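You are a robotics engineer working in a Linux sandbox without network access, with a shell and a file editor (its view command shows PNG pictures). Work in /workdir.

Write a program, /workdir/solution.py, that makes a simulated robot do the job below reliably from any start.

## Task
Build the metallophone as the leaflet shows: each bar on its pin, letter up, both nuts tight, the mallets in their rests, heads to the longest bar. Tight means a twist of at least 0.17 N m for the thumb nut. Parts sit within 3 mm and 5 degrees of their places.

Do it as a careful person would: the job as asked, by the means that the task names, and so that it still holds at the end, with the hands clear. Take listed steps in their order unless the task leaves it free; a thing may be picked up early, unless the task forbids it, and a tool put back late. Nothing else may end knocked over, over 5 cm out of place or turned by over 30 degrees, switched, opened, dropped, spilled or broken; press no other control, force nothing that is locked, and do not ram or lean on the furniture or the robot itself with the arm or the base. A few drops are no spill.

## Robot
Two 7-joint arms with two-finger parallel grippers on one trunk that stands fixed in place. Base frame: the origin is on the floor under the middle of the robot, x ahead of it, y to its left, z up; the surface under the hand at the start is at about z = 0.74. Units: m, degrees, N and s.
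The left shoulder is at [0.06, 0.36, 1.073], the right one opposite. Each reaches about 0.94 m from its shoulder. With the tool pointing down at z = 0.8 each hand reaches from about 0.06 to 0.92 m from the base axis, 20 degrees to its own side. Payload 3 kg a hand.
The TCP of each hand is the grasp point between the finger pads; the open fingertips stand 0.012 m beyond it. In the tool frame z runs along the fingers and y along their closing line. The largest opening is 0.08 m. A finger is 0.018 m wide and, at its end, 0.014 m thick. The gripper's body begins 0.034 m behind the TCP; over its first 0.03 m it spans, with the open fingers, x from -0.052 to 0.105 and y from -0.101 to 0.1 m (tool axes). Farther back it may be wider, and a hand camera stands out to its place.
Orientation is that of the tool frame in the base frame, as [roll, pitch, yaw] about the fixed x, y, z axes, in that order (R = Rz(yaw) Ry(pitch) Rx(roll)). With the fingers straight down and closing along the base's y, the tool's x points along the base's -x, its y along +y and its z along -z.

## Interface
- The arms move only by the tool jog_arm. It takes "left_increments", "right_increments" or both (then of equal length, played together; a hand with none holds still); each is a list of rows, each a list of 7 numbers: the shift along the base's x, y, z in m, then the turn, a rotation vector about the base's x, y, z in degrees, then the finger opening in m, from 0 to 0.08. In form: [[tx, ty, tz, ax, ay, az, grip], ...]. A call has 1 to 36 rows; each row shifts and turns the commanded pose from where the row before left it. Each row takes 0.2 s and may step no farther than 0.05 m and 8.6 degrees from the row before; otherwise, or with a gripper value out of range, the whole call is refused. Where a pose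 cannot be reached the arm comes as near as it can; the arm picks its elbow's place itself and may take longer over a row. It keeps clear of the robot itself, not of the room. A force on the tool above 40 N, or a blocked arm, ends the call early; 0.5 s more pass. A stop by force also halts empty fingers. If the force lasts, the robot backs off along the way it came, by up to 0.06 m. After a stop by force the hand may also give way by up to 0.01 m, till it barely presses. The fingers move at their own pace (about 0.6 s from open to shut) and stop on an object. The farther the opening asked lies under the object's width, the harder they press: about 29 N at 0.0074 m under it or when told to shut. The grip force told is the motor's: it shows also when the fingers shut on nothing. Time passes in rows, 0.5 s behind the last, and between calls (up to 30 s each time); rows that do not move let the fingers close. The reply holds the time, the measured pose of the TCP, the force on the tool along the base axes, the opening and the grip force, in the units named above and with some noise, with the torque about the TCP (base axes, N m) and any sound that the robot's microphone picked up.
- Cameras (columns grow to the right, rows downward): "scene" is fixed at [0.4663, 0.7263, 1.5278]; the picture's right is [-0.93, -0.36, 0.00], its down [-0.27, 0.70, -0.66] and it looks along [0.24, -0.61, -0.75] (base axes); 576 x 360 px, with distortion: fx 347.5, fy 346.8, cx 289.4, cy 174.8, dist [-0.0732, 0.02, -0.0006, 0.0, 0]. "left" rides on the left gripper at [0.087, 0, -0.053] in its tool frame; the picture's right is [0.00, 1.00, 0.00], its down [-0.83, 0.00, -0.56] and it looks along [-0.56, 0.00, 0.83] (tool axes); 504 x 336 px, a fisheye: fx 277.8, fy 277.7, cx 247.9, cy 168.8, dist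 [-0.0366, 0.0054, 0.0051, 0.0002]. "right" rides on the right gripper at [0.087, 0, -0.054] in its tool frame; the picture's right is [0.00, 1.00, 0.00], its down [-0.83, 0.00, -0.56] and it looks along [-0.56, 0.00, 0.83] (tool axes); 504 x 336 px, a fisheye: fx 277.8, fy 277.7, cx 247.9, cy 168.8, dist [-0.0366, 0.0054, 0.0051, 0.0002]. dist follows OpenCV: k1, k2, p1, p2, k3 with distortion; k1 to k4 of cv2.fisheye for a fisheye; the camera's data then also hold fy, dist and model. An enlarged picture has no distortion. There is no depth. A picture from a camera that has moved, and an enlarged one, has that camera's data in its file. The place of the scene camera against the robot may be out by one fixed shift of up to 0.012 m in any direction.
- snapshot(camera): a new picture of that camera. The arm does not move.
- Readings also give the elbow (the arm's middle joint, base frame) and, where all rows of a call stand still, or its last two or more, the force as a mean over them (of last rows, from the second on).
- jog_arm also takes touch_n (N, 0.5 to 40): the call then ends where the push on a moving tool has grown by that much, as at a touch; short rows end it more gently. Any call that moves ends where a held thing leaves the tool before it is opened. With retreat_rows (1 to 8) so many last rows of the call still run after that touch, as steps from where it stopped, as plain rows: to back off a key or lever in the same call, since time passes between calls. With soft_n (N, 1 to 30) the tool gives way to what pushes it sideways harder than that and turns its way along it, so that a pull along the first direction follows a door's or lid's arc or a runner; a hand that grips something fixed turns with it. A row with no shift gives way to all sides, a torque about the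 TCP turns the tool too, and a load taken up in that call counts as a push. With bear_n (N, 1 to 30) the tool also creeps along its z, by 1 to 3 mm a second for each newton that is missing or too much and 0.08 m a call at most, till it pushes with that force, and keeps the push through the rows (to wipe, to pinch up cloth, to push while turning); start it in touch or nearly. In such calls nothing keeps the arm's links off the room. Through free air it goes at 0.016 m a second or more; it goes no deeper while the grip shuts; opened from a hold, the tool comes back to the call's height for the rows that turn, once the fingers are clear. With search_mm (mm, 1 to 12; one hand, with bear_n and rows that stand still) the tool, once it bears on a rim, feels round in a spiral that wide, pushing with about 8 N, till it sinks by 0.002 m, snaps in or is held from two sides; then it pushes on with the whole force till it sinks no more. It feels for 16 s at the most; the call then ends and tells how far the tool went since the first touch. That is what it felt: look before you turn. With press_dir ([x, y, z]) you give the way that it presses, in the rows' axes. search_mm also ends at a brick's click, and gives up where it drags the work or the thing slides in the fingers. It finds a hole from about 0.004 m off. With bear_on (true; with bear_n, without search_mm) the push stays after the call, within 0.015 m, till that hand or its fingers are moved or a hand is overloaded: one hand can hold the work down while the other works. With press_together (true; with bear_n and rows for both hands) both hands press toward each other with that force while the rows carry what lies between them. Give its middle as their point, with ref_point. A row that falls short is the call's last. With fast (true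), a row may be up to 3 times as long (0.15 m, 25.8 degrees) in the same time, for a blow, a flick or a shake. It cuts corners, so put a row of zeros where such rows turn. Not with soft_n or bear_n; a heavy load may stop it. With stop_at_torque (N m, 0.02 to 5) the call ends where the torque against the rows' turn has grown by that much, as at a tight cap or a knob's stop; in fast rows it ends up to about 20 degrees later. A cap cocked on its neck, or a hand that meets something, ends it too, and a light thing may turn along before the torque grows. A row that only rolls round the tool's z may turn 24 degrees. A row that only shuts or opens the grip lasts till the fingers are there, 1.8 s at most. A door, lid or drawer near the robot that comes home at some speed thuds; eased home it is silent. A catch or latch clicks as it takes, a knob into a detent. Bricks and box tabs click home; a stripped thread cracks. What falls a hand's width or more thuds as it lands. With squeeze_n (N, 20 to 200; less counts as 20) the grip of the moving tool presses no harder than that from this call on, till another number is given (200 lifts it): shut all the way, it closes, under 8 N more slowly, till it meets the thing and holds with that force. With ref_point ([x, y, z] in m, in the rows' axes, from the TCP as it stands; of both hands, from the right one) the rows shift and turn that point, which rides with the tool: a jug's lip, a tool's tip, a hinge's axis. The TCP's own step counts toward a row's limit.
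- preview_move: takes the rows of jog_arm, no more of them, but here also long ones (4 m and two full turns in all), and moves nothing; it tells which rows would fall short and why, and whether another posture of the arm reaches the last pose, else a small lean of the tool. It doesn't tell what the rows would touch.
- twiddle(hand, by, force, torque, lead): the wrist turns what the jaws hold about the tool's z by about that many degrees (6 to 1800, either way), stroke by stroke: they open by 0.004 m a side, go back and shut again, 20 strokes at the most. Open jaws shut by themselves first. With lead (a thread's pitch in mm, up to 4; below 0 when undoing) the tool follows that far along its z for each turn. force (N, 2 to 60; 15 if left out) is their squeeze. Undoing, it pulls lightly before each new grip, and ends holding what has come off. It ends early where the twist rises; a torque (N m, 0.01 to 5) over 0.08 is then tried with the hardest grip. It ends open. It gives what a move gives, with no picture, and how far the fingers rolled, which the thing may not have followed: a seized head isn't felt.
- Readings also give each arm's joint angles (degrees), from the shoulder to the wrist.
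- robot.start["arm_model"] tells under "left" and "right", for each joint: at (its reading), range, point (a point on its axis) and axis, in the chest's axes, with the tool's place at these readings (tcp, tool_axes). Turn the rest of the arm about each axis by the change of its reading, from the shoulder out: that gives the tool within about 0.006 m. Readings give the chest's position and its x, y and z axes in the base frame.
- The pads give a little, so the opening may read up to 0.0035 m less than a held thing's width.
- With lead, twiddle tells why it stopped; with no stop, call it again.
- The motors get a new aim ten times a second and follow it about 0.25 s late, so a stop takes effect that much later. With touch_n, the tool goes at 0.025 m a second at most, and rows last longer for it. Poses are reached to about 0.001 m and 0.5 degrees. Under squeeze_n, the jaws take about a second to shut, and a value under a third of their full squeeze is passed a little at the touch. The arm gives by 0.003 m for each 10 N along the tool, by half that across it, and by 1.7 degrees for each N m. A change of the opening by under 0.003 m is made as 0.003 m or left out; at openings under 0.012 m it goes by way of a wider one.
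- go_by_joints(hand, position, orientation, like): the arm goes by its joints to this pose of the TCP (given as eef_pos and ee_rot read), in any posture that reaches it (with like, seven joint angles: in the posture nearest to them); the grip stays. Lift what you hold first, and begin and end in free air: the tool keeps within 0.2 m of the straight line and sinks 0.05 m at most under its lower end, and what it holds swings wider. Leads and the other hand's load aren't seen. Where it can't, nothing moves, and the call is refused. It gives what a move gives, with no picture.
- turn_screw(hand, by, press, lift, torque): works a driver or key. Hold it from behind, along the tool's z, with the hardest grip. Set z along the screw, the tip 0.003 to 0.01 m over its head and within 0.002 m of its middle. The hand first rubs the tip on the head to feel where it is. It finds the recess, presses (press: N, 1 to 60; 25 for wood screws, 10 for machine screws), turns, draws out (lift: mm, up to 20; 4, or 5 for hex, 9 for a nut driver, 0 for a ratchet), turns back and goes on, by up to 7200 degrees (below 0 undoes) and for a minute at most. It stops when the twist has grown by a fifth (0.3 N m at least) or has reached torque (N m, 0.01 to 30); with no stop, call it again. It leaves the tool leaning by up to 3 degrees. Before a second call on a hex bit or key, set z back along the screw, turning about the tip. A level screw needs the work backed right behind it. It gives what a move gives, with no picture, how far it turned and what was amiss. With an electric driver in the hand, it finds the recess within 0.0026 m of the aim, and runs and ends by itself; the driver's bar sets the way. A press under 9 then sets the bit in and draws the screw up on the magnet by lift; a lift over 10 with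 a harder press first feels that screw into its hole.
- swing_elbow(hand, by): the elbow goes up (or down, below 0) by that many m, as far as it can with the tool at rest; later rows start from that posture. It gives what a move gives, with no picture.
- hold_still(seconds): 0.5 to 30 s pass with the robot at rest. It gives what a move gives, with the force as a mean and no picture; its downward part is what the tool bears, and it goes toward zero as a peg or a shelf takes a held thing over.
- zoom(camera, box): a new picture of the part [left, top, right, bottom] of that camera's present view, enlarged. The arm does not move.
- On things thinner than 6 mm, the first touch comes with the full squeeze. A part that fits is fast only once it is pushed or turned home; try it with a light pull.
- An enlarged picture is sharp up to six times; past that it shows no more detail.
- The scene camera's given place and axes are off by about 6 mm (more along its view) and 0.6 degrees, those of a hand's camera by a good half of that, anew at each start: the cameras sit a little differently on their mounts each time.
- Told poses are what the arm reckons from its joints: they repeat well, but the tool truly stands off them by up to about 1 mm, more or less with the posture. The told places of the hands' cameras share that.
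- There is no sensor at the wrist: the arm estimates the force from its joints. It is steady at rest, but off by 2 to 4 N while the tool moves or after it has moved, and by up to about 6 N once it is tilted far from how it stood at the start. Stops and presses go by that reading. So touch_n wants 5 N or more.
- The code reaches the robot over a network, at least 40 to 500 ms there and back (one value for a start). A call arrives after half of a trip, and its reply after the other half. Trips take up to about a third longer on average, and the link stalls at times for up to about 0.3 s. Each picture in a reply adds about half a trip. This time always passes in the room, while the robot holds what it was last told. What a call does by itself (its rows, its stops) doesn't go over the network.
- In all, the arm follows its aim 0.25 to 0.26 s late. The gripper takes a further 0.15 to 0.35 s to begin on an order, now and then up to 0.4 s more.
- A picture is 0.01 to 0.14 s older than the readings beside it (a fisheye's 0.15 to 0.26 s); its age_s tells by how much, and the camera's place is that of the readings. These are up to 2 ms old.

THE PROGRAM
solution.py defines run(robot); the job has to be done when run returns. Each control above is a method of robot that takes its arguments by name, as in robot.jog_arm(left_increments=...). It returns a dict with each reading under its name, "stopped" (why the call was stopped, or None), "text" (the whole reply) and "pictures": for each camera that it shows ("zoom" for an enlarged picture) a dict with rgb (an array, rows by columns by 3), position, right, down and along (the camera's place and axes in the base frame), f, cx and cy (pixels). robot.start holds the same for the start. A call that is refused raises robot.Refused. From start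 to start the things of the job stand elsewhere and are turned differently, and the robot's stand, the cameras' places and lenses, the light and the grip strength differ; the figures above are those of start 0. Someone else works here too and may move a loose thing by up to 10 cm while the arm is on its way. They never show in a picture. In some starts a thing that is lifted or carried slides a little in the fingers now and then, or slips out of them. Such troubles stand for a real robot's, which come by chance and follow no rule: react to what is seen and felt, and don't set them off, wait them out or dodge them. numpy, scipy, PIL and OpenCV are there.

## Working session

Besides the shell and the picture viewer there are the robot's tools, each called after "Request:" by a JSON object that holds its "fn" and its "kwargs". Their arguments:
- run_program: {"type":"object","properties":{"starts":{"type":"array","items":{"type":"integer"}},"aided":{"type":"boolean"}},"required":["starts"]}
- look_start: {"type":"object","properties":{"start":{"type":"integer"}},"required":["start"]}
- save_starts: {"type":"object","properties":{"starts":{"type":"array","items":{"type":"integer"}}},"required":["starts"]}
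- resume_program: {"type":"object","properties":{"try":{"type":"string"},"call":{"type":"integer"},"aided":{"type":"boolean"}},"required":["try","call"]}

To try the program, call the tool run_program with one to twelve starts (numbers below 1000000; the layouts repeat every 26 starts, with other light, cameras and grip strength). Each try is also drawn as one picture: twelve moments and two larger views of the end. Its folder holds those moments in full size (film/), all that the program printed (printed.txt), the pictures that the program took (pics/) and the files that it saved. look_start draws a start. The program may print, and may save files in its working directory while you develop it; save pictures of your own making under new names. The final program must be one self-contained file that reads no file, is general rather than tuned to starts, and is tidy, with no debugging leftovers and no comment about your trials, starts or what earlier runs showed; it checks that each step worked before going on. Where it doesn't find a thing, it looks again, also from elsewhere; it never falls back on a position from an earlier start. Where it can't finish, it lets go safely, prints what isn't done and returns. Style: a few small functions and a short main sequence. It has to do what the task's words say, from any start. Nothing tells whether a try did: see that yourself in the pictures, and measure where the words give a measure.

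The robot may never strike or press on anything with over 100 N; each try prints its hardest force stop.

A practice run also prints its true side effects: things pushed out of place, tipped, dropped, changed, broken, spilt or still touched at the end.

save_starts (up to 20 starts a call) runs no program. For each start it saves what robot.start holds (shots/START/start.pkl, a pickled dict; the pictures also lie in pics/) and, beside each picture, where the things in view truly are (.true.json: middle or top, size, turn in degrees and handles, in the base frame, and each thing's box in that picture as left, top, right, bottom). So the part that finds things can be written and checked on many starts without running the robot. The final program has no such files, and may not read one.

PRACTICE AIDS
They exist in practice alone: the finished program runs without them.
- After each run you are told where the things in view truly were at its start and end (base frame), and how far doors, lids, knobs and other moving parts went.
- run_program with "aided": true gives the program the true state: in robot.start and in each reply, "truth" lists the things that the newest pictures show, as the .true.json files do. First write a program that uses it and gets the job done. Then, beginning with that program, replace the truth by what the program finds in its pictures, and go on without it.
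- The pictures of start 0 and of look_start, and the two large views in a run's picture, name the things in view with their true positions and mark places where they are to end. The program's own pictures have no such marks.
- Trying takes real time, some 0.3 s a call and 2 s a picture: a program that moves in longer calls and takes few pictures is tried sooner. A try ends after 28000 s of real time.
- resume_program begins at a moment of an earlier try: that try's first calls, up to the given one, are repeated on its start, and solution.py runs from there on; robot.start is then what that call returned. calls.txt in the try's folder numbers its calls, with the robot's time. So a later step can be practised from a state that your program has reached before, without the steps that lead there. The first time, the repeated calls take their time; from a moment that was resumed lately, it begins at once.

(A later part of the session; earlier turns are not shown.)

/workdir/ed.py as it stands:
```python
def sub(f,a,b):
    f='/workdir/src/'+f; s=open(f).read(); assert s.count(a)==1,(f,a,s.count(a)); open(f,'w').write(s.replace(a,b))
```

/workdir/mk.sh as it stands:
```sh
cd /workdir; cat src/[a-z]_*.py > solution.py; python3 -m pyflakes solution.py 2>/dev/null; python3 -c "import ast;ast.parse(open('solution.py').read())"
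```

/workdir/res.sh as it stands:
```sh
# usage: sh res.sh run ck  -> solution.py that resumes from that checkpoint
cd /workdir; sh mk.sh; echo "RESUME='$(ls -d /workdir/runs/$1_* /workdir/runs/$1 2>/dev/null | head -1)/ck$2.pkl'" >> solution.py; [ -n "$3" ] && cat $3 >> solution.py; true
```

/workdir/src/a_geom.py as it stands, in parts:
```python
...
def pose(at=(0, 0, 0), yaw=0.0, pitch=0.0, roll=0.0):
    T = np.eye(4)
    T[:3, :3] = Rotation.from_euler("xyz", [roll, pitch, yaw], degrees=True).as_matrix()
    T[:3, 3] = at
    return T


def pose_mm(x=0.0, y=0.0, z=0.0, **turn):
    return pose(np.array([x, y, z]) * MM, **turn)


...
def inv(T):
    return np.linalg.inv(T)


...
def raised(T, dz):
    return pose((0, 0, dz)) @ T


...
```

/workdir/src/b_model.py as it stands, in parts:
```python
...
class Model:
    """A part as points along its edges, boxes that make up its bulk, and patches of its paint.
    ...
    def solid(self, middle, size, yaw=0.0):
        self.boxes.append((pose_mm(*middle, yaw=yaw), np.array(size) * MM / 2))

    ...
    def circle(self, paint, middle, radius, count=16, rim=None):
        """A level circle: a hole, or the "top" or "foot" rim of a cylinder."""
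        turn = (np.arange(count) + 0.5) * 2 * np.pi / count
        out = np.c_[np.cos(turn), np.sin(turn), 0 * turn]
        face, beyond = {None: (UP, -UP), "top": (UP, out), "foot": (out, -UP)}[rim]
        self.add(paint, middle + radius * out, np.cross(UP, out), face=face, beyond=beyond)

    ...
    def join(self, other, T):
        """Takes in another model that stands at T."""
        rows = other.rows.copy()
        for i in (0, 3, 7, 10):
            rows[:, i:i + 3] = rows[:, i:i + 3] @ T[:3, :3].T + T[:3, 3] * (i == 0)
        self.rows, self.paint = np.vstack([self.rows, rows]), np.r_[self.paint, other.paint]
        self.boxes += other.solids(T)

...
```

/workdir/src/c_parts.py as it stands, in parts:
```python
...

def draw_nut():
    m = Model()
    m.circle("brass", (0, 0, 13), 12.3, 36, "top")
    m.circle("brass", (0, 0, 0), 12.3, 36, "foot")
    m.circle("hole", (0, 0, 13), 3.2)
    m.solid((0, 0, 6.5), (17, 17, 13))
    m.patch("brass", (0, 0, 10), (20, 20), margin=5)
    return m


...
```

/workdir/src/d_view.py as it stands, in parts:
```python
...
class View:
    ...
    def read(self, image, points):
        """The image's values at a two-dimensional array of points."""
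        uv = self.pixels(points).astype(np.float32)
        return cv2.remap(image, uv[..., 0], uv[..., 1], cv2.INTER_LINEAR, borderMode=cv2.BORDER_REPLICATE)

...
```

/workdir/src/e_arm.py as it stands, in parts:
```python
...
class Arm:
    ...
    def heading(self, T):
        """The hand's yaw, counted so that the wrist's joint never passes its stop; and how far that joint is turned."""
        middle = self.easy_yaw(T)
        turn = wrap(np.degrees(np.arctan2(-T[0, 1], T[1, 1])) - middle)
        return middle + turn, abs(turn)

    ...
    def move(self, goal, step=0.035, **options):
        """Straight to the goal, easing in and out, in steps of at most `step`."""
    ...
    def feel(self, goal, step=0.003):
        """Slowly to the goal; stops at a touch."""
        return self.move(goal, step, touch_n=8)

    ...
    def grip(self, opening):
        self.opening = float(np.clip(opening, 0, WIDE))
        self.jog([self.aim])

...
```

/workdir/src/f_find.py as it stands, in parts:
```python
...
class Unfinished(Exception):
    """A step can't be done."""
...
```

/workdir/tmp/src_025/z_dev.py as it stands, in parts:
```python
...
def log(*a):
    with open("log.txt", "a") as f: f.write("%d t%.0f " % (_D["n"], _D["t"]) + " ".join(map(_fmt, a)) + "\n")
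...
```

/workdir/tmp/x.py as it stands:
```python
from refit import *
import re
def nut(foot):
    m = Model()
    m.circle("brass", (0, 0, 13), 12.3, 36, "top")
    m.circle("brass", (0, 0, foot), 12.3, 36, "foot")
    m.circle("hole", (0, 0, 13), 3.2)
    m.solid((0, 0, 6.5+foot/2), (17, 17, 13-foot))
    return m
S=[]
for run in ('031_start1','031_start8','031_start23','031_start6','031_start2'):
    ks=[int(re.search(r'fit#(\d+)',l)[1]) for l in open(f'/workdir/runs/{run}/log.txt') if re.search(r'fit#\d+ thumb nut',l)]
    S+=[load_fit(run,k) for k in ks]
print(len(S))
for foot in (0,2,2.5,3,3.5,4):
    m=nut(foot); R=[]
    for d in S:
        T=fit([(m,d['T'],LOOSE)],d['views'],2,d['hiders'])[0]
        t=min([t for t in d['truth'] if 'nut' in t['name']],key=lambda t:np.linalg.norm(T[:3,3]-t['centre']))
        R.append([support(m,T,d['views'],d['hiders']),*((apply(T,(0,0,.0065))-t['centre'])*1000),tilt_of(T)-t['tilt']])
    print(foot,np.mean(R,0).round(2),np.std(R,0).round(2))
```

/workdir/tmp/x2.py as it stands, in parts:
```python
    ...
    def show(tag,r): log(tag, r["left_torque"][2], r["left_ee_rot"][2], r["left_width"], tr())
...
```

```bash
cd /workdir && sed -i 's/for foot in (0,2,2.5,3,3.5,4)/for foot in (3.75,4,4.25,4.5,5)/' tmp/x.py && python3 - < tmp/x.py; cat > tmp/exp_n.py <<'EOF'

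def _tr(arm, tag):
    r = arm.robot.snapshot(camera=arm.side)
    s = "; ".join("%s %s yaw %s tilt %s" % (t["name"], t["centre"], t["yaw"], t["tilt"]) for t in r["truth"] if ("nut" in t["name"] or "tray" in t["name"]) and t["centre"][1] > 0.3)
    log(tag, s, arm.width, arm.force)
def carry(arm, part, goal):
    base = arm.aim
    _tr(arm, "gripped")
    for a in (8, -8, 16, -16, 0):
        arm.move(base @ pose(yaw=a)); _tr(arm, "yaw %d" % a)
    for dz in (0.003, 0.006, 0.012):
        arm.move(raised(base, dz), 0.003); _tr(arm, "lift %g" % dz)
    arm.robot.hold_still(seconds=10); _tr(arm, "waited")
    base = arm.aim
    for a in (8, -8, 16, -16, 24, -24, 0):
        arm.move(base @ pose(roll=a)); _tr(arm, "roll %d" % a)
    for a in (8, -8, 16, -16, 24, -24, 0):
        arm.move(base @ pose(pitch=a)); _tr(arm, "pitch %d" % a)
    arm.move(raised(base, 0.02), 0.003); _tr(arm, "lift more")
    raise Unfinished("experiment")
def clear_hands(bench): pass
EOF
sh res.sh 031_start16 524 tmp/exp_n.py
```

```text
84
3.75 [ 0.95 -0.15  0.18  0.18  0.4 ] [0.04 0.54 1.15 0.92 0.3 ]
4 [ 0.95 -0.16  0.06  0.54  0.35] [0.04 0.55 0.89 0.9  0.3 ]
4.25 [ 0.95 -0.16 -0.04  0.89  0.45] [0.04 0.56 0.95 0.9  0.32]
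4.5 [ 0.95 -0.17 -0.11  1.19  0.6 ] [0.04 0.57 1.21 0.9  0.35]
5 [ 0.88 -0.2  -0.05  1.5   0.73] [0.05 0.6  1.52 0.84 0.38]
```

Request:
{"fn": "resume_program", "kwargs": {"try": "031_start16", "call": 524, "aided": true}}

```text
start 16: the program ran to its end; ended at 1063 s after 61 calls; force stops 0; side effects: none; picture: runs/032_start16/film.png
truly, at the start (base frame, m): metallophone frame middle [0.743, 0.086, 0.784], turned 180.0 degrees; pin rail middle [0.765, 0.488, 0.77], turned 0.0 degrees; keeper strip middle [0.764, -0.22, 0.759], turned 1.0 degrees; red tone bar middle [0.854, -0.108, 0.757], turned -89.0 degrees; orange tone bar middle [0.673, 0.435, 0.757], turned -90.0 degrees; yellow tone bar middle [0.858, 0.377, 0.757], turned -90.0 degrees; green tone bar middle [0.67, -0.169, 0.757], turned -89.0 degrees; teal tone bar middle [0.858, 0.435, 0.757], turned -90.0 degrees; blue tone bar middle [0.669, -0.111, 0.757], turned -89.0 degrees; purple tone bar middle [0.673, 0.377, 0.757], turned -90.0 degrees; white tone bar middle [0.855, -0.166, 0.757], turned -89.0 degrees; mallet middle [0.765, 0.533, 0.758], turned 180.0 degrees; mallet middle [0.765, -0.266, 0.758], turned -179.0 degrees; thumb nut middle [0.574, 0.528, 0.753], turned 180.0 degrees; thumb nut middle [0.583, -0.118, 0.752], turned 52.0 degrees; keeper tray middle [0.763, -0.185, 0.749], turned -89.0 degrees
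truly, at the end (base frame, m): metallophone frame middle [0.68, 0.136, 0.784], turned -90.0 degrees; pin rail middle [0.752, 0.136, 0.79], turned -90.0 degrees; keeper strip middle [0.753, 0.135, 0.812], turned 90.0 degrees; orange tone bar middle [0.714, 0.232, 0.791], turned -90.0 degrees; yellow tone bar middle [0.716, 0.193, 0.791], turned -89.0 degrees; green tone bar middle [0.716, 0.156, 0.791], turned -90.0 degrees; teal tone bar middle [0.719, 0.117, 0.791], turned -91.0 degrees; blue tone bar middle [0.721, 0.08, 0.791], turned -90.0 degrees; purple tone bar middle [0.723, 0.041, 0.791], turned -90.0 degrees; white tone bar middle [0.725, 0.003, 0.791], turned -90.0 degrees; mallet middle [0.771, 0.512, 0.758], turned 173.0 degrees; mallet middle [0.765, -0.266, 0.758], turned -179.0 degrees; thumb nut middle [0.584, 0.531, 0.754], turned 173.0 degrees; thumb nut middle [0.583, -0.118, 0.752], turned 52.0 degrees; pin rail tray middle [0.765, 0.433, 0.749], turned -97.0 degrees; orange polishing cloth middle [0.961, -0.435, 0.757], its own corners [[0.896, -0.373, 0.741], [0.871, -0.449, 0.746], [1.042, -0.456, 0.741], [1.006, -0.344, 0.741]], 26% lying open
Not done: experiment. Not in place: thumb nut, thumb nut, mallet, mallet
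```

```bash
cd /workdir && cut -c1-220 runs/032_start16/log.txt | tail -32
```

```text
524 t0 CHECKPOINT 524
524 t0 choose thumb nut 1 left [0.0 0.0 15.2|0.0 0.0 90.0] [752.0 305.6 815.2|-0.0 0.0 0.3] [21.7 55.0 9.4 58.6 -8.5 67.0 -59.3]
528 t997   fit#145 thumb nut 0.76 [574.4 526.6 746.0|-0.1 -0.3 -0.0] d (0.7 -1.8 3.2 -0.3 -0 -0) err (0.4 -1.4 -0.5) tilt 0
533 t1003   fit#146 thumb nut 0.8 [574.3 528.0 747.6|0.9 -0.7 -0.0] d (-0.1 1.3 1.5 1.1 -0.4 -0) err (0.2 -0.1 1.1) tilt 0
536 t1010 gripped 0.0244 [-0.5 -0.1 -15.1|0.9 -0.8 -89.7] (0.5 0.1 -0.1 0.1 -0 -0.3) (1 2.3 -0.1)
537 t1010 gripped thumb nut [0.574, 0.528, 0.753] yaw 180.0 tilt 0; pin rail tray [0.765, 0.453, 0.749] yaw -90.0 tilt 0 0.0244 (1 2.3 -0.1)
539 t1012 yaw 8 thumb nut [0.574, 0.528, 0.753] yaw -180.0 tilt 0; pin rail tray [0.765, 0.453, 0.749] yaw -90.0 tilt 0 0.0239 (-0.2 1.5 -1.3)
541 t1013 yaw -8 thumb nut [0.574, 0.528, 0.753] yaw 180.0 tilt 0; pin rail tray [0.765, 0.453, 0.749] yaw -90.0 tilt 0 0.0239 (0.7 1.3 0.7)
543 t1015 yaw 16 thumb nut [0.574, 0.528, 0.753] yaw 180.0 tilt 0; pin rail tray [0.765, 0.453, 0.749] yaw -90.0 tilt 0 0.0232 (1.2 -1.9 1)
545 t1017 yaw -16 thumb nut [0.575, 0.53, 0.753] yaw 174.0 tilt 0; pin rail tray [0.756, 0.433, 0.749] yaw -97.0 tilt 0 0.0239 (1.3 0.6 1.6)
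547 t1019 yaw 0 thumb nut [0.574, 0.53, 0.753] yaw 174.0 tilt 0; pin rail tray [0.756, 0.434, 0.749] yaw -96.0 tilt 0 0.0242 (1.5 1.6 -0.8)
549 t1020 lift 0.003 thumb nut [0.574, 0.53, 0.756] yaw 174.0 tilt 0; pin rail tray [0.756, 0.434, 0.75] yaw -96.0 tilt 0 0.0242 (1.2 1.1 -1.6)
551 t1022 lift 0.006 thumb nut [0.574, 0.53, 0.759] yaw 174.0 tilt 0; pin rail tray [0.756, 0.434, 0.752] yaw -96.0 tilt 1 0.0242 (1.5 2.8 -3.9)
553 t1023 lift 0.012 thumb nut [0.574, 0.53, 0.766] yaw 174.0 tilt 0; pin rail tray [0.755, 0.434, 0.755] yaw -96.0 tilt 2 0.0242 (3 -0.1 -3.6)
555 t1034 waited thumb nut [0.574, 0.53, 0.766] yaw 174.0 tilt 0; pin rail tray [0.755, 0.434, 0.755] yaw -96.0 tilt 2 0.0242 (3 -0.1 -3.6)
557 t1035 roll 8 thumb nut [0.573, 0.529, 0.766] yaw 174.0 tilt 5; pin rail tray [0.754, 0.434, 0.755] yaw -96.0 tilt 2 0.0242 (3.9 0.4 -2)
559 t1037 roll -8 thumb nut [0.575, 0.53, 0.764] yaw 173.0 tilt 5; pin rail tray [0.757, 0.433, 0.755] yaw -97.0 tilt 3 0.0244 (0.3 0.6 -3.5)
561 t1038 roll 16 thumb nut [0.571, 0.529, 0.761] yaw 174.0 tilt 4; pin rail tray [0.753, 0.434, 0.753] yaw -96.0 tilt 1 0.0246 (2.5 0.2 -2.2)
562 t1040 STOP jog_arm stopped in row 6 (left hand): the held thing left the tool; the commanded pose is now the measured one
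563 t1040 roll -16 thumb nut [0.583, 0.532, 0.754] yaw 173.0 tilt 0; pin rail tray [0.764, 0.434, 0.749] yaw -97.0 tilt 0 0.0 (1.9 0.3 0.1)
565 t1043 roll 24 thumb nut [0.582, 0.532, 0.754] yaw 173.0 tilt 0; pin rail tray [0.763, 0.434, 0.749] yaw -97.0 tilt 0 0.0 (2 0.6 4.6)
567 t1045 roll -24 thumb nut [0.585, 0.532, 0.754] yaw 173.0 tilt 0; pin rail tray [0.765, 0.434, 0.749] yaw -97.0 tilt 0 0.0 (0.1 -0.9 2.3)
569 t1047 roll 0 thumb nut [0.584, 0.532, 0.754] yaw 173.0 tilt 0; pin rail tray [0.764, 0.434, 0.749] yaw -97.0 tilt 0 0.0 (1.4 0.1 -1.2)
571 t1048 pitch 8 thumb nut [0.584, 0.532, 0.754] yaw 173.0 tilt 0; pin rail tray [0.764, 0.434, 0.749] yaw -97.0 tilt 0 0.0 (1 1.9 -0.6)
573 t1050 pitch -8 thumb nut [0.584, 0.532, 0.754] yaw 173.0 tilt 0; pin rail tray [0.764, 0.434, 0.749] yaw -97.0 tilt 0 0.0 (0.5 0.5 0.8)
575 t1052 pitch 16 thumb nut [0.584, 0.532, 0.754] yaw 173.0 tilt 0; pin rail tray [0.764, 0.434, 0.749] yaw -97.0 tilt 0 0.0 (0.7 2.1 -1.6)
577 t1054 pitch -16 thumb nut [0.584, 0.532, 0.754] yaw 173.0 tilt 0; pin rail tray [0.764, 0.434, 0.749] yaw -97.0 tilt 0 0.0 (0.1 1 0.2)
579 t1056 pitch 24 thumb nut [0.584, 0.532, 0.754] yaw 173.0 tilt 0; pin rail tray [0.764, 0.434, 0.749] yaw -97.0 tilt 0 0.0 (0 1.9 2.7)
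581 t1059 pitch -24 thumb nut [0.584, 0.533, 0.754] yaw 173.0 tilt 0; pin rail tray [0.764, 0.434, 0.749] yaw -97.0 tilt 0 0.0 (1 -1.2 2.8)
583 t1060 pitch 0 thumb nut [0.584, 0.531, 0.754] yaw 173.0 tilt 0; pin rail tray [0.765, 0.433, 0.749] yaw -97.0 tilt 0 0.0 (1.1 0.7 0.3)
585 t1063 lift more thumb nut [0.584, 0.531, 0.754] yaw 173.0 tilt 0; pin rail tray [0.765, 0.433, 0.749] yaw -97.0 tilt 0 0.0 (1.6 1.2 -1.3)
585 t1063 END real 355
```

```bash
cd /workdir && cat > tmp/x.py <<'EOF'
from ed import sub
sub('c_parts.py','''def draw_nut():
    m = Model()''','''def draw_nut():
    """A twelve-sided disc on a collar that doesn't show."""
    m = Model()''')
sub('c_parts.py','m.circle("brass", (0, 0, 0), 12.3, 36, "foot")','m.circle("brass", (0, 0, 3.9), 12.3, 36, "foot")')
sub('c_parts.py','m.solid((0, 0, 6.5), (17, 17, 13))','m.solid((0, 0, 8.45), (17, 17, 9.1))')
EOF
python3 - < tmp/x.py; cat > tmp/exp_n.py <<'EOF'

def _tr(arm, tag):
    r = arm.robot.snapshot(camera=arm.side)
    s = "; ".join("%s %s yaw %s tilt %s" % (t["name"][-4:], t["centre"], t["yaw"], t["tilt"]) for t in r["truth"] if ("nut" in t["name"] or "tray" in t["name"]) and t["centre"][1] > 0.3)
    log(tag, s, arm.width, arm.force, np.array(r["left_torque"]))
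def carry(arm, part, goal):
    base = arm.aim
    _tr(arm, "gripped")
    arm.grip(0.032); arm.move(raised(base, 0.015), 0.005)
    base = raised(base @ pose(yaw=90 if arm.heading(base @ pose(yaw=90))[1] < arm.heading(base @ pose(yaw=-90))[1] else -90), 0.0015)
    arm.move(raised(base, 0.015)); arm.feel(base); arm.grip(0); _tr(arm, "regripped")
    c = pose_mm(z=-9)
    for axis, amp in (("roll", 6), ("roll", 10), ("pitch", 8), ("roll", 14), ("pitch", 14), ("roll", 20)):
        for k in range(3):
            for a in (amp, -amp):
                arm.move(base @ c @ pose(**{axis: a}) @ inv(c))
                if k != 1: _tr(arm, "  %s %d" % (axis, a))
        arm.move(base); arm.move(raised(base, 0.008), 0.003); _tr(arm, "lift test")
        arm.move(base, 0.003); arm.grip(0.032); _tr(arm, "open"); arm.grip(0)
    raise Unfinished("experiment")
def clear_hands(bench): pass
EOF
sh res.sh 031_start16 524 tmp/exp_n.py
```

```text
(no output)
```

Request:
{"fn": "resume_program", "kwargs": {"try": "031_start16", "call": 524, "aided": true}}

```text
start 16: the program crashed; ended at 1011 s after 13 calls; force stops 0; side effects: mp nut0 is still touched; picture: runs/033_start16/film.png
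truly, at the start (base frame, m): metallophone frame middle [0.743, 0.086, 0.784], turned 180.0 degrees; pin rail middle [0.765, 0.488, 0.77], turned 0.0 degrees; keeper strip middle [0.764, -0.22, 0.759], turned 1.0 degrees; red tone bar middle [0.854, -0.108, 0.757], turned -89.0 degrees; orange tone bar middle [0.673, 0.435, 0.757], turned -90.0 degrees; yellow tone bar middle [0.858, 0.377, 0.757], turned -90.0 degrees; green tone bar middle [0.67, -0.169, 0.757], turned -89.0 degrees; teal tone bar middle [0.858, 0.435, 0.757], turned -90.0 degrees; blue tone bar middle [0.669, -0.111, 0.757], turned -89.0 degrees; purple tone bar middle [0.673, 0.377, 0.757], turned -90.0 degrees; white tone bar middle [0.855, -0.166, 0.757], turned -89.0 degrees; mallet middle [0.765, 0.533, 0.758], turned 180.0 degrees; mallet middle [0.765, -0.266, 0.758], turned -179.0 degrees; thumb nut middle [0.574, 0.528, 0.753], turned 180.0 degrees; thumb nut middle [0.583, -0.118, 0.752], turned 52.0 degrees; keeper tray middle [0.763, -0.185, 0.749], turned -89.0 degrees
truly, at the end (base frame, m): metallophone frame middle [0.68, 0.136, 0.784], turned -90.0 degrees; pin rail middle [0.752, 0.136, 0.79], turned -90.0 degrees; keeper strip middle [0.753, 0.135, 0.812], turned 90.0 degrees; red tone bar middle [0.711, 0.269, 0.791], turned -90.0 degrees; orange tone bar middle [0.714, 0.232, 0.791], turned -90.0 degrees; yellow tone bar middle [0.716, 0.193, 0.791], turned -89.0 degrees; green tone bar middle [0.716, 0.156, 0.791], turned -90.0 degrees; teal tone bar middle [0.719, 0.117, 0.791], turned -91.0 degrees; blue tone bar middle [0.721, 0.08, 0.791], turned -90.0 degrees; purple tone bar middle [0.723, 0.041, 0.791], turned -90.0 degrees; white tone bar middle [0.725,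 0.003, 0.791], turned -89.0 degrees; mallet middle [0.765, 0.533, 0.758], turned 180.0 degrees; mallet middle [0.765, -0.266, 0.758], turned -179.0 degrees; thumb nut middle [0.574, 0.528, 0.753], turned 180.0 degrees; thumb nut middle [0.583, -0.118, 0.752], turned 52.0 degrees; pin rail tray middle [0.765, 0.453, 0.749], turned -90.0 degrees
Traceback (most recent call last):
  File "solution.py", line 1347, in run
    _run(robot); log("END real", round(time.time() - _D["t0"]))
    ~~~~^^^^^^^
  File "solution.py", line 1267, in run
    install(bench, nut)
    ~~~~~~~^^^^^^^^^^^^
  File "solution.py", line 1333, in install
    log("=====", part.name); dbg_checkpoint(bench); _install(bench, part)
                                                    ~~~~~~~~^^^^^^^^^^^^^
  File "solution.py", line 1175, in install
    carry(arm, part, raised(goal @ inv(held), part.hover + (0.04 if part.kind in LONG else 0.014)))
    ~~~~~^^^^^^^^^^^^^^^^^^^^^^^^^^^^^^^^^^^^^^^^^^^^^^^^^^^^^^^^^^^^^^^^^^^^^^^^^^^^^^^^^^^^^^^^^^
  File "solution.py", line 1356, in carry
    _tr(arm, "gripped")
    ~~~^^^^^^^^^^^^^^^^
  File "solution.py", line 1353, in _tr
    log(tag, s, arm.width, arm.force, np.array(r["left_torque"]))
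                                               ~^^^^^^^^^^^^^^^
KeyError: 'left_torque'
```

```bash
cd /workdir && cut -c1-180 runs/033_start16/log.txt | cut -d' ' -f3- | sed 's/0\.\([0-9][0-9][0-9]\)/\1/g' | tail -48
```

```text
===== thumb nut
CHECKPOINT 524
choose thumb nut 1 left [0.0 0.0 15.2|0.0 0.0 90.0] [752.0 305.6 815.2|-0.0 0.0 0.3] [21.7 55.0 9.4 58.6 -8.5 67.0 -59.3]
  fit#145 thumb nut 0.97 [574.5 526.7 746.4|0.1 -0.1 -0.0] d (0.8 -1.7 3.5 -0 0.1 -0) err (0.5 -1.3 -0.1) tilt 0
  fit#146 thumb nut 0.92 [574.3 526.7 746.2|0.1 -0.4 -0.0] d (-0.2 -0 -0.1 -0.1 -0.3 0) err (0.2 -1.3 -0.3) tilt 0
gripped 0244 [-0.9 -0.1 -15.5|0.1 -0.5 -89.7] (0.9 0.1 0.3 0.1 -0 -0.3) (2.8 -0.2 -0.1)
```

```bash
cd /workdir && sed -i 's/, np.array(r\["left_torque"\]))/, arm.tq)/' tmp/exp_n.py && cat >> tmp/exp_n.py <<'EOF'
_note = Arm.note
def note(self, reply):
    self.tq = np.array(reply[self.side + "_torque"]); return _note(self, reply)
Arm.note = note
EOF
sh res.sh 031_start16 524 tmp/exp_n.py
```

```text
(no output)
```

Request:
{"fn": "resume_program", "kwargs": {"try": "031_start16", "call": 524, "aided": true}}

```text
start 16: the program ran to its end; ended at 1128 s after 121 calls; force stops 3, the hardest at 40 N; side effects: mp nut0 is still touched; picture: runs/034_start16/film.png
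truly, at the start (base frame, m): metallophone frame middle [0.743, 0.086, 0.784], turned 180.0 degrees; pin rail middle [0.765, 0.488, 0.77], turned 0.0 degrees; keeper strip middle [0.764, -0.22, 0.759], turned 1.0 degrees; red tone bar middle [0.854, -0.108, 0.757], turned -89.0 degrees; orange tone bar middle [0.673, 0.435, 0.757], turned -90.0 degrees; yellow tone bar middle [0.858, 0.377, 0.757], turned -90.0 degrees; green tone bar middle [0.67, -0.169, 0.757], turned -89.0 degrees; teal tone bar middle [0.858, 0.435, 0.757], turned -90.0 degrees; blue tone bar middle [0.669, -0.111, 0.757], turned -89.0 degrees; purple tone bar middle [0.673, 0.377, 0.757], turned -90.0 degrees; white tone bar middle [0.855, -0.166, 0.757], turned -89.0 degrees; mallet middle [0.765, 0.533, 0.758], turned 180.0 degrees; mallet middle [0.765, -0.266, 0.758], turned -179.0 degrees; thumb nut middle [0.574, 0.528, 0.753], turned 180.0 degrees; thumb nut middle [0.583, -0.118, 0.752], turned 52.0 degrees; keeper tray middle [0.763, -0.185, 0.749], turned -89.0 degrees
truly, at the end (base frame, m): metallophone frame middle [0.68, 0.136, 0.784], turned -90.0 degrees; pin rail middle [0.752, 0.136, 0.79], turned -90.0 degrees; keeper strip middle [0.753, 0.135, 0.812], turned 90.0 degrees; red tone bar middle [0.711, 0.269, 0.791], turned -90.0 degrees; orange tone bar middle [0.714, 0.232, 0.791], turned -90.0 degrees; yellow tone bar middle [0.716, 0.193, 0.791], turned -89.0 degrees; green tone bar middle [0.716, 0.156, 0.791], turned -90.0 degrees; teal tone bar middle [0.719, 0.117, 0.791], turned -91.0 degrees; blue tone bar middle [0.721, 0.08, 0.791], turned -90.0 degrees; purple tone bar middle [0.723, 0.041, 0.791], turned -90.0 degrees; white tone bar middle [0.725,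 0.003, 0.791], turned -89.0 degrees; mallet middle [0.758, 0.524, 0.758], turned -177.0 degrees; mallet middle [0.765, -0.266, 0.758], turned -179.0 degrees; thumb nut middle [0.567, 0.507, 0.753], turned -177.0 degrees; thumb nut middle [0.583, -0.118, 0.752], turned 52.0 degrees; pin rail tray middle [0.762, 0.443, 0.749], turned -87.0 degrees
Not done: experiment. Not in place: thumb nut, thumb nut, mallet, mallet
```

```bash
cd /workdir && cut -c1-190 runs/034_start16/log.txt | cut -d' ' -f3- | sed 's/0\.\([0-9][0-9][0-9]\)/\1/g' | tail -42
```

```text
lift test  nut [572, 527, 755] yaw -179.0 tilt 0; tray [764, 454, 0.75] yaw -89.0 tilt 0 0239 (-0.2 0.7 -2.2) (-0.18 0.24 -0.01)
TEXT jog_arm stops so far: 1, the hardest at 40 N
TEXT jog_arm stops so far: 1, the hardest at 40 N
open  nut [573, 527, 754] yaw -179.0 tilt 0; tray [765, 454, 749] yaw -89.0 tilt 0 032 (0.3 1.2 -0.9) (-0.23 0.1 -0.04)
TEXT jog_arm stops so far: 1, the hardest at 40 N
TEXT jog_arm stops so far: 1, the hardest at 40 N
  pitch 14  nut [573, 527, 753] yaw -179.0 tilt 0; tray [765, 454, 749] yaw -89.0 tilt 0 0244 (0.8 2.3 9.4) (-0.32 -0.05 -0.17)
TEXT jog_arm stops so far: 1, the hardest at 40 N
  pitch -14  nut [572, 527, 753] yaw -179.0 tilt 1; tray [764, 454, 749] yaw -89.0 tilt 0 0244 (-0.1 -0.8 7.5) (-0.31 0.16 -0.1)
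TEXT jog_arm stops so far: 1, the hardest at 40 N
TEXT jog_arm stops so far: 1, the hardest at 40 N
TEXT jog_arm stops so far: 1, the hardest at 40 N
  pitch 14  nut [574, 527, 753] yaw -180.0 tilt 1; tray [766, 453, 749] yaw -90.0 tilt 0 0244 (2.6 -1.6 9.4) (-0.06 0.32 -0.01)
TEXT jog_arm stops so far: 1, the hardest at 40 N
  pitch -14  nut [573, 527, 753] yaw -179.0 tilt 1; tray [765, 454, 749] yaw -89.0 tilt 0 0244 (-0.9 -1.6 10.4) (-0.22 -0.19 -0.26)
TEXT jog_arm stops so far: 1, the hardest at 40 N
TEXT jog_arm stops so far: 1, the hardest at 40 N
lift test  nut [572, 526, 757] yaw -179.0 tilt 0; tray [764, 454, 751] yaw -89.0 tilt 1 0244 (1.7 1.9 -0.1) (-0.26 0.39 -0.24)
TEXT jog_arm stops so far: 1, the hardest at 40 N
TEXT jog_arm stops so far: 1, the hardest at 40 N
open  nut [572, 527, 753] yaw -179.0 tilt 0; tray [764, 454, 749] yaw -89.0 tilt 0 0322 (1.2 1.6 1.8) (-0.23 0.42 0.02)
TEXT jog_arm stops so far: 1, the hardest at 40 N
TEXT jog_arm stops so far: 1, the hardest at 40 N
  roll 20  nut [575, 521, 753] yaw -179.0 tilt 0; tray [768, 451, 749] yaw -89.0 tilt 0 0074 (-5.6 7.7 23.5) (-0.36 -0.06 -0.05)
STOP jog_arm stopped in row 4 (left hand): the force on the tool passed its limit at 40 N (the readings are from after the stop); the commanded pose is now the measured one
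TEXT jog_arm stops so far: 2, the hardest at 40 N
  roll -20  nut [575, 517, 753] yaw -178.0 tilt 0; tray [768, 448, 749] yaw -88.0 tilt 0 0.0 (1.7 -0.1 3.5) (-0.01 0.45 -0.16)
TEXT jog_arm stops so far: 2, the hardest at 40 N
TEXT jog_arm stops so far: 2, the hardest at 40 N
TEXT jog_arm stops so far: 2, the hardest at 40 N
  roll 20  nut [575, 514, 753] yaw -178.0 tilt 0; tray [769, 447, 749] yaw -88.0 tilt 0 0.0 (6.5 1.8 25.5) (-0.16 0.07 -0.1)
STOP jog_arm stopped in row 6 (left hand): the force on the tool passed its limit at 40 N (the readings are from after the stop); the commanded pose is now the measured one
TEXT jog_arm stops so far: 3, the hardest at 40 N
  roll -20  nut [572, 507, 753] yaw -177.0 tilt 0; tray [767, 442, 749] yaw -87.0 tilt 0 0.0 (0.1 -0.9 1.9) (0.03 0.13 -0.16)
TEXT jog_arm stops so far: 3, the hardest at 40 N
TEXT jog_arm stops so far: 3, the hardest at 40 N
lift test  nut [567, 509, 753] yaw -177.0 tilt 0; tray [762, 444, 749] yaw -87.0 tilt 0 0.0 (2.6 0.8 10.7) (-0.22 -0.03 0.12)
TEXT jog_arm stops so far: 3, the hardest at 40 N
TEXT jog_arm stops so far: 3, the hardest at 40 N
open  nut [567, 506, 753] yaw -177.0 tilt 0; tray [762, 443, 749] yaw -87.0 tilt 0 032 (-1 1.4 -0.1) (-0.28 0.11 -0.07)
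TEXT jog_arm stops so far: 3, the hardest at 40 N
END real 95
```

```bash
cd /workdir && sed -i 's/rest = \[l for l in out.get("text", "").split("\\n") if not l.startswith((/rest = [l for l in out.get("text", "").split("\\n") if not l.startswith(("stops so far", /' src/z_dev.py && python3 - <<'EOF'
s=open('/workdir/tmp/exp_n.py').read()
a=s.index('def carry'); b=s.index('def clear_hands')
s=s[:a]+'''def carry(arm, part, goal):
    nut = pose(part.pose[:3, 3] + (0, 0, 0.013))
    arm.grip(0.032); arm.move(raised(arm.aim, 0.03), 0.01); arm.grip(0)
    for way in (0, 180, 90, 270, 45, 0, 180):
        T = nut @ pose(yaw=way) @ pose_mm(16.5, 0, 12)
        if arm.heading(T)[1] > 90: T = T @ pose(yaw=180)
        arm.move(raised(T, 0.02)); arm.move(raised(T, 0.002), 0.005)
        arm.move(raised(T, -0.014), 0.002, touch_n=32); _tr(arm, "press %d" % way)
        arm.robot.hold_still(seconds=5); _tr(arm, "  held")
        arm.move(raised(T, 0.02), 0.01); _tr(arm, "  off")
    raise Unfinished("experiment")
'''+s[b:]
open('/workdir/tmp/exp_n.py','w').write(s)
EOF
sh res.sh 031_start16 524 tmp/exp_n.py
```

```text
(no output)
```

Request:
{"fn": "resume_program", "kwargs": {"try": "031_start16", "call": 524, "aided": true}}

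```text
start 16: the program ran to its end; ended at 1119 s after 71 calls; force stops 0; side effects: none; picture: runs/035_start16/film.png
truly, at the start (base frame, m): metallophone frame middle [0.743, 0.086, 0.784], turned 180.0 degrees; pin rail middle [0.765, 0.488, 0.77], turned 0.0 degrees; keeper strip middle [0.764, -0.22, 0.759], turned 1.0 degrees; red tone bar middle [0.854, -0.108, 0.757], turned -89.0 degrees; orange tone bar middle [0.673, 0.435, 0.757], turned -90.0 degrees; yellow tone bar middle [0.858, 0.377, 0.757], turned -90.0 degrees; green tone bar middle [0.67, -0.169, 0.757], turned -89.0 degrees; teal tone bar middle [0.858, 0.435, 0.757], turned -90.0 degrees; blue tone bar middle [0.669, -0.111, 0.757], turned -89.0 degrees; purple tone bar middle [0.673, 0.377, 0.757], turned -90.0 degrees; white tone bar middle [0.855, -0.166, 0.757], turned -89.0 degrees; mallet middle [0.765, 0.533, 0.758], turned 180.0 degrees; mallet middle [0.765, -0.266, 0.758], turned -179.0 degrees; thumb nut middle [0.574, 0.528, 0.753], turned 180.0 degrees; thumb nut middle [0.583, -0.118, 0.752], turned 52.0 degrees; keeper tray middle [0.763, -0.185, 0.749], turned -89.0 degrees
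truly, at the end (base frame, m): metallophone frame middle [0.68, 0.136, 0.784], turned -90.0 degrees; pin rail middle [0.752, 0.136, 0.79], turned -90.0 degrees; keeper strip middle [0.753, 0.135, 0.812], turned 90.0 degrees; red tone bar middle [0.711, 0.269, 0.791], turned -90.0 degrees; orange tone bar middle [0.714, 0.232, 0.791], turned -90.0 degrees; yellow tone bar middle [0.716, 0.193, 0.791], turned -89.0 degrees; green tone bar middle [0.716, 0.156, 0.791], turned -90.0 degrees; teal tone bar middle [0.719, 0.117, 0.791], turned -91.0 degrees; blue tone bar middle [0.721, 0.08, 0.791], turned -90.0 degrees; purple tone bar middle [0.723, 0.041, 0.791], turned -90.0 degrees; white tone bar middle [0.725, 0.003, 0.791], turned -89.0 degrees; mallet middle [0.771, 0.534, 0.758], turned 180.0 degrees; mallet middle [0.765, -0.266, 0.758], turned -179.0 degrees; thumb nut middle [0.58, 0.529, 0.753], turned 180.0 degrees; thumb nut middle [0.583, -0.118, 0.752], turned 52.0 degrees; pin rail tray middle [0.771, 0.453, 0.749], turned -90.0 degrees
Not done: experiment. Not in place: thumb nut, thumb nut, mallet, mallet
```

```bash
cd /workdir && cut -c1-150 runs/035_start16/log.txt | cut -d' ' -f3- | sed 's/0\.\([0-9][0-9][0-9]\)/\1/g' | grep -v "^STOP" | tail -23
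```

```text
gripped 0244 [0.3 -0.2 -15.1|-0.1 0.7 -89.8] (-0.3 0.2 -0.1 0.1 -0 -0.2) (2.2 0.2 0.1)
press 0  nut [575, 528, 753] yaw 180.0 tilt 1; tray [766, 453, 749] yaw -90.0 tilt 0 0.0 (0.4 -0.7 5.9) (0.04 0.24 0.01)
  held  nut [575, 528, 753] yaw 180.0 tilt 1; tray [766, 453, 749] yaw -90.0 tilt 0 0.0 (0.4 -0.7 5.9) (0.04 0.24 0.01)
  off  nut [575, 528, 753] yaw 180.0 tilt 0; tray [765, 453, 749] yaw -90.0 tilt 0 0.0 (0.6 0.1 1) (-0.04 0.05 -0.14)
press 180  nut [576, 528, 753] yaw 180.0 tilt 0; tray [767, 453, 749] yaw -90.0 tilt 0 0.0 (0.3 0.7 4) (0.01 0.12 -0.04)
  held  nut [576, 528, 753] yaw 180.0 tilt 0; tray [767, 452, 749] yaw -90.0 tilt 0 0.0 (0.3 0.7 4) (0.01 0.12 -0.04)
  off  nut [576, 528, 753] yaw 180.0 tilt 0; tray [767, 452, 749] yaw -90.0 tilt 0 0.0 (-0.8 2.2 -0.3) (-0.27 0.22 -0.19)
press 90  nut [577, 528, 753] yaw 180.0 tilt 0; tray [768, 453, 749] yaw -90.0 tilt 0 0.0 (0.7 2.1 3.1) (-0.24 0.38 -0.05)
  held  nut [577, 528, 753] yaw 180.0 tilt 0; tray [768, 453, 749] yaw -90.0 tilt 0 0.0 (0.7 2.1 3.1) (-0.24 0.38 -0.05)
  off  nut [577, 528, 753] yaw 180.0 tilt 0; tray [768, 452, 749] yaw -90.0 tilt 0 0.0 (1.8 0.6 2.2) (-0.15 0.39 -0.1)
press 270  nut [578, 528, 753] yaw 180.0 tilt 0; tray [769, 453, 749] yaw -90.0 tilt 0 0.0 (0.5 2.1 3.9) (-0.12 0.02 -0.12)
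  held  nut [578, 528, 753] yaw 180.0 tilt 0; tray [769, 453, 749] yaw -90.0 tilt 0 0.0 (0.5 2.1 3.9) (-0.12 0.02 -0.12)
  off  nut [578, 528, 753] yaw 180.0 tilt 0; tray [769, 453, 749] yaw -90.0 tilt 0 0.0 (0.4 0.4 -0.4) (0.11 0.17 -0.21)
press 45  nut [579, 529, 753] yaw 180.0 tilt 0; tray [0.77, 453, 749] yaw -90.0 tilt 0 0.0 (-0.9 -0.7 4.1) (-0.02 -0.05 0.02)
  held  nut [579, 529, 753] yaw 180.0 tilt 0; tray [0.77, 453, 749] yaw -90.0 tilt 0 0.0 (-0.9 -0.7 4.1) (-0.02 -0.05 0.02)
  off  nut [579, 529, 753] yaw 180.0 tilt 0; tray [0.77, 453, 749] yaw -90.0 tilt 0 0.0 (-1.1 1.2 1.2) (-0.13 -0.12 -0.06)
press 0  nut [0.58, 529, 753] yaw 180.0 tilt 0; tray [771, 453, 749] yaw -90.0 tilt 0 0.0 (2.1 1.6 4.8) (-0.14 0.47 -0.11)
  held  nut [0.58, 529, 753] yaw 180.0 tilt 0; tray [771, 453, 749] yaw -90.0 tilt 0 0.0 (2.1 1.6 4.8) (-0.14 0.47 -0.11)
  off  nut [0.58, 529, 753] yaw 180.0 tilt 0; tray [771, 453, 749] yaw -90.0 tilt 0 0.0 (1.8 0.6 -0.7) (-0.11 0.41 -0.12)
press 180  nut [0.58, 529, 753] yaw 180.0 tilt 0; tray [771, 453, 749] yaw -90.0 tilt 0 0.0 (-0.3 0.5 -1.7) (-0.26 0.12 0.16)
  held  nut [0.58, 529, 753] yaw 180.0 tilt 0; tray [771, 453, 749] yaw -90.0 tilt 0 0.0 (-0.3 0.5 -1.7) (-0.26 0.12 0.16)
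  off  nut [0.58, 529, 753] yaw 180.0 tilt 0; tray [771, 453, 749] yaw -90.0 tilt 0 0.0 (2 1.6 -0.3) (-0.1 0.19 -0.16)
END real 61
```

```bash
cd /workdir && f(){ awk -v a=$2 -v b=$3 '$1>=a && $1<=b' runs/$1/log.txt | grep -v "CHECKP\|held \[" | cut -c1-175; echo; }; f 031_start23 66 90; f 031_start23 375 425 | cut -c1-150; f 031_start23 540 562; f 031_start16 428 460
```

```text
66 t173   fit#2 frame 0.67 [767.8 12.0 740.1|0.0 -0.0 -8.6] d (0.1 -0.2 -0 0 -0 0.1) err (1.8 0 0.6) tilt 0
69 t181 gripped 0.0139 [0.5 1.2 -34.1|-0.1 0.3 174.8] (-0.2 0.2 0.1 -0.1 0.3 -0) (0.9 0.4 -0.7)
71 t185 STOP jog_arm stopped in row 9 (left hand): the held thing left the tool; the commanded pose is now the measured one
71 t185 MISHAP frame it isn't in the fingers
76 t191 recognise frame 0.97 [737.8 18.8 739.1|0.0 -0.0 -35.2] err (0.8 0.8 -0.4) tilt 0
76 t191 choose frame 4 left [0.0 1.3 34.0|0.0 0.0 -174.8] [680.0 32.9 740.0|0.0 0.0 -90.0] [20.3 35.2 3.2 78.3 -1.9 66.3 -36.4]
80 t203   fit#3 frame 0.71 [737.9 18.3 739.7|0.0 -0.0 -35.3] d (0.4 -0.3 0.7 0 0 -0.1) err (0.9 0.3 0.2) tilt 0
85 t209   fit#4 frame 0.68 [738.0 18.2 740.0|0.0 0.0 -35.2] d (0.1 -0 0.2 0 0 0) err (1 0.2 0.5) tilt 0
88 t217 gripped 0.0139 [0.0 1.0 -34.3|0.0 0.0 174.6] (0.1 0.3 0.3 -0 -0 0.2) (0.4 -1.5 1.1)

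377 t812   fit#104 white bar 0.86 [723.8 -99.5 809.5|-0.3 -0.2 -1.0] d (0 -0.2 -0 -0 -0 -0.1) err (-1.3 0.5 0.5) tilt 0
377 t812   fit#105 frame 0.57 [681.8 34.2 740.7|0.0 -0.0 -90.7] d (0.6 -1.3 0.1 -0 -0 -0) err (1.8 1.2 1.2) tilt 0
377 t812   fit#106 pin rail 0.61 [754.5 33.1 775.1|0.3 -0.2 -90.5] d (-0.5 1 -0 -0 0 0.1) err (1.4 -0.8 1.6) tilt 0
377 t812 align 0.35 (-0.16 -0.04 20.02 -0 0.08 -0.48)
378 t819 STOP jog_arm stopped in row 6 (right hand): the force on the tool changed by as much as was asked; the 
380 t819   fit#107 white bar 0.9 [725.1 -99.5 803.2|-0.3 -4.2 -0.6] d (0 0.2 -0.7 -0.1 -3.6 -0) err (-1.1 0.6 0.2) tilt 4
380 t819 lowered 7.5 (1.17 0.06 13.65 -0.01 -3.98 -0.14) (-2.1 0.2 -0.5)
383 t823   fit#108 white bar 0.85 [723.2 -99.5 820.7|-0.3 -3.5 -0.7] d (0.1 -0.1 -0.1 -0.1 0 -0) err (-0.9 0.5 0.7) tilt 3
383 t823   fit#109 frame 0.67 [682.6 34.4 740.4|0.0 -0.0 -90.8] d (-0.2 0.9 -0.3 0 -0 -0.2) err (2.6 1.4 0.9) tilt 0
383 t823   fit#110 pin rail 0.72 [755.4 33.3 774.7|0.3 -0.2 -90.7] d (-0.2 0 -0 -0 0 0) err (2.4 -0.6 1.2) tilt 0
383 t823 align 1.34 (-1.11 -0.37 31.54 -0.07 -3.27 0.02)
386 t830   fit#111 white bar 0.88 [723.2 -99.7 809.4|-0.2 -0.0 -0.7] d (-0.1 0.1 0.2 -0 -0.1 -0) err (-1.8 0.3 0.4) tilt 0
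386 t830   fit#112 frame 0.52 [681.0 33.8 740.6|0.0 -0.0 -90.3] d (0.6 -1.7 0.2 -0 0 0.5) err (1 0.8 1.1) tilt 0
386 t830   fit#113 pin rail 0.66 [753.9 33.3 774.9|0.3 -0.2 -90.2] d (0.2 0.1 -0 -0 0 0) err (0.8 -0.7 1.4) tilt 0
386 t830 align 1.09 (-0.92 -0.19 20.05 0.06 0.23 -0.52)
390 t838   fit#114 white bar 0.88 [723.4 -99.7 808.8|-0.2 -0.1 -0.2] d (0 -0.3 0.1 -0 -0 -0) err (-1.6 0.4 0.8) tilt 0
390 t838   fit#115 frame 0.56 [681.0 33.6 740.8|0.0 -0.0 -90.3] d (0.2 0 0.1 0 -0 0) err (1 0.6 1.3) tilt 0
390 t838   fit#116 pin rail 0.66 [753.9 33.0 775.1|0.3 -0.2 -90.1] d (0.1 -0.1 -0 -0 0 -0) err (0.8 -0.9 1.6) tilt 0
390 t838 align 0.93 (-0.82 0.1 19.29 0.05 0.2 -0.09)
394 t846   fit#117 white bar 0.88 [723.8 -99.5 809.5|-0.2 -0.0 -0.2] d (-0 0.2 0.1 -0 0.1 0.1) err (-1.2 0.5 0.5) tilt 0
394 t846   fit#118 frame 0.57 [681.1 33.9 740.7|0.0 -0.0 -90.3] d (-0.3 0.1 -0.1 -0 0 -0) err (1.1 0.9 1.2) tilt 0
394 t846   fit#119 pin rail 0.62 [754.0 33.3 775.0|0.3 -0.2 -90.1] d (-0 -0 -0 -0 0 0) err (0.9 -0.6 1.5) tilt 0
394 t846 align 0.48 (-0.39 -0.07 20.12 0.01 0.25 -0.01)
395 t854 STOP jog_arm stopped in row 6 (right hand): the force on the tool changed by as much as was asked; the 
397 t854   fit#120 white bar 0.94 [725.4 -99.0 803.9|-0.2 -2.5 -0.1] d (0 0.2 -0 0 -2 0.1) err (-1.8 0 0.9) tilt 2
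397 t854 lowered 7.5 (1.14 0.49 14.54 0.02 -2.29 0.05) (-0.1 -0.7 0.4)
400 t857   fit#121 white bar 0.93 [723.6 -99.7 821.2|-0.5 -2.3 -0.1] d (0 -0.3 -0.6 -0 -0.2 -0.1) err (-1.5 0.3 0.2) tilt 2
400 t857   fit#122 frame 0.62 [681.8 33.9 740.2|0.0 -0.0 -90.6] d (-0 0.7 -0.4 0 -0 -0.3) err (1.8 1 0.7) tilt 0
400 t857   fit#123 pin rail 0.65 [754.6 33.2 774.5|0.3 -0.2 -90.5] d (-0.3 -0.1 -0 -0 0 0) err (1.5 -0.8 1) tilt 0
400 t857 align 0.55 (-0.36 -0.36 32.27 -0.25 -2.07 0.32)
403 t864   fit#124 white bar 0.93 [723.1 -100.0 809.8|-0.5 0.1 -0.4] d (0.1 0.2 1.5 0 -0 -0) err (-0.9 -0 0.8) tilt 0
403 t864   fit#125 frame 0.6 [681.3 33.8 741.1|0.0 -0.0 -90.5] d (0.2 -0.5 0.9 -0 0 0.1) err (1.3 0.8 1.6) tilt 0
403 t864   fit#126 pin rail 0.73 [754.0 33.2 775.4|0.3 -0.2 -90.3] d (-0 0 -0 -0 0 -0) err (1 -0.7 1.9) tilt 0
403 t864 align 1.0 (-0.75 -0.55 20.07 -0.25 0.39 -0.11)
407 t872   fit#127 white bar 0.93 [723.5 -99.9 809.2|-0.4 0.1 -0.5] d (-0.1 -0.1 -1.1 -0 -0.1 -0) err (-1.5 0.1 0.2) tilt 0
407 t872   fit#128 frame 0.58 [680.9 33.8 740.8|0.0 -0.0 -90.3] d (-0.1 -0.4 -0.3 -0 -0 0.2) err (0.9 0.8 1.3) tilt 0
407 t872   fit#129 pin rail 0.54 [753.7 33.3 775.0|0.3 -0.2 -90.1] d (0.2 0.1 -0 -0 0 0) err (0.6 -0.6 1.5) tilt 0
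407 t872 align 0.86 (-0.58 -0.37 19.76 -0.16 0.32 -0.39)
408 t880 STOP jog_arm stopped in row 6 (right hand): the force on the tool changed by as much as was asked; the 
410 t880   fit#130 white bar 0.95 [725.4 -99.4 803.9|-0.3 -3.5 -0.2] d (0.4 -0.3 -0.1 -0 -3.1 -0.1) err (-0.8 -0.4 0.9) tilt 3
410 t880 lowered 7.5 (1.34 0.11 14.47 -0.11 -3.26 -0.13) (0 -1.4 1.6)
411 t883 MISHAP white bar it won't go onto its seat
422 t905 recognise white bar 1.23 [844.9 -286.6 758.7|0.3 1.5 -6.9] err (-5.1 -0.6 4.7) tilt 0
422 t905 choose white bar 3 right [0.0 0.0 11.0|0.0 0.0 0.0] [723.0 -99.4 788.8|-0.0 -0.0 -0.3] [8.3 33.0 -3.0 81.8 1.6 65.3 5.0]

540 t1191   fit#170 thumb nut 0.77 [608.3 430.2 744.3|-0.9 0.5 -0.0] d (-0.1 -0.7 -0.9 -0.7 0.3 -0) err (0.3 -0.7 -0.2) tilt 0
543 t1200 gripped 0.024 [0.0 0.2 -15.0|-0.9 0.4 -89.9] (-0 -0.2 -0.2 0.1 -0 -0.1) (0.2 0.7 2.7)
545 t1203 STOP jog_arm stopped in row 5 (left hand): the held thing left the tool; the commanded pose is now the measured one
545 t1203 MISHAP thumb nut the hand didn't get there
549 t1207 recognise thumb nut 1.09 [609.1 432.7 749.1|-1.8 -0.2 0.0] err (0.1 3.9 4.6) tilt 0
549 t1207 choose thumb nut 3 left [0.0 0.0 15.2|0.0 0.0 -90.0] [753.1 202.9 816.8|-0.0 0.0 -0.4] [-18.3 8.0 3.1 119.4 -0.6 52.8 -105.1]
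553 t1216   fit#171 thumb nut 0.77 [609.3 429.8 745.5|-1.5 -0.2 0.0] d (0.2 -2.8 -3.7 0.2 -0 -0) err (0.3 0.9 1) tilt 0
558 t1223   fit#172 thumb nut 0.78 [609.4 430.2 745.0|-0.8 -0.4 0.0] d (0 0.4 -0.4 0.8 -0.2 -0) err (0.3 1.3 0.5) tilt 0
561 t1231 gripped 0.024 [-0.4 0.6 -14.8|-0.6 -0.2 90.0] (0.4 -0.7 -0.4 0.2 -0.2 -0) (1.7 0.4 2.2)

430 t823 gripped 0.0175 [0.3 -0.2 -12.3|0.3 -0.1 180.0] (-0.3 0.2 -0.2 0 -0 0) (0.1 -0.6 0.7)
432 t826 STOP jog_arm stopped in row 5 (right hand): the held thing left the tool; the commanded pose is now the measured one
432 t826 MISHAP keeper strip the hand didn't get there
436 t830 recognise keeper strip 0.83 [751.8 -220.9 747.5|0.0 0.3 1.3] err (-11.2 0.1 -6.5) tilt 0
436 t830 choose keeper strip 101 right [0.0 0.0 12.5|0.0 0.0 180.0] [600.6 135.4 772.5|0.0 -0.0 90.1] [-0.3 20.1 14.3 103.0 -5.7 57.5 16.4]
446 t842   fit#129 keeper strip 0.47 [749.9 -220.3 752.1|-0.0 0.6 1.3] d (-1.9 0.7 4.6 -0 0.4 -0) err (-13 0.7 -1.9) tilt 0
451 t848   fit#130 keeper strip 0.5 [750.4 -220.2 752.2|0.0 0.8 1.3] d (0.5 0 0.1 0.1 0.1 0) err (-12.5 0.8 -1.8) tilt 0
454 t854 gripped 0.0175 [-0.1 0.2 -12.7|0.1 0.8 179.9] (0.1 -0.2 0.2 0.1 0 0.1) (-1.1 0.3 0.7)
460 t863   fit#131 keeper strip 1.0 [601.1 135.3 801.9|0.0 0.2 90.1] d (-0 -0.1 -0 0 0.1 -0) err (0.1 -12.7 -1.1) tilt 0
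```

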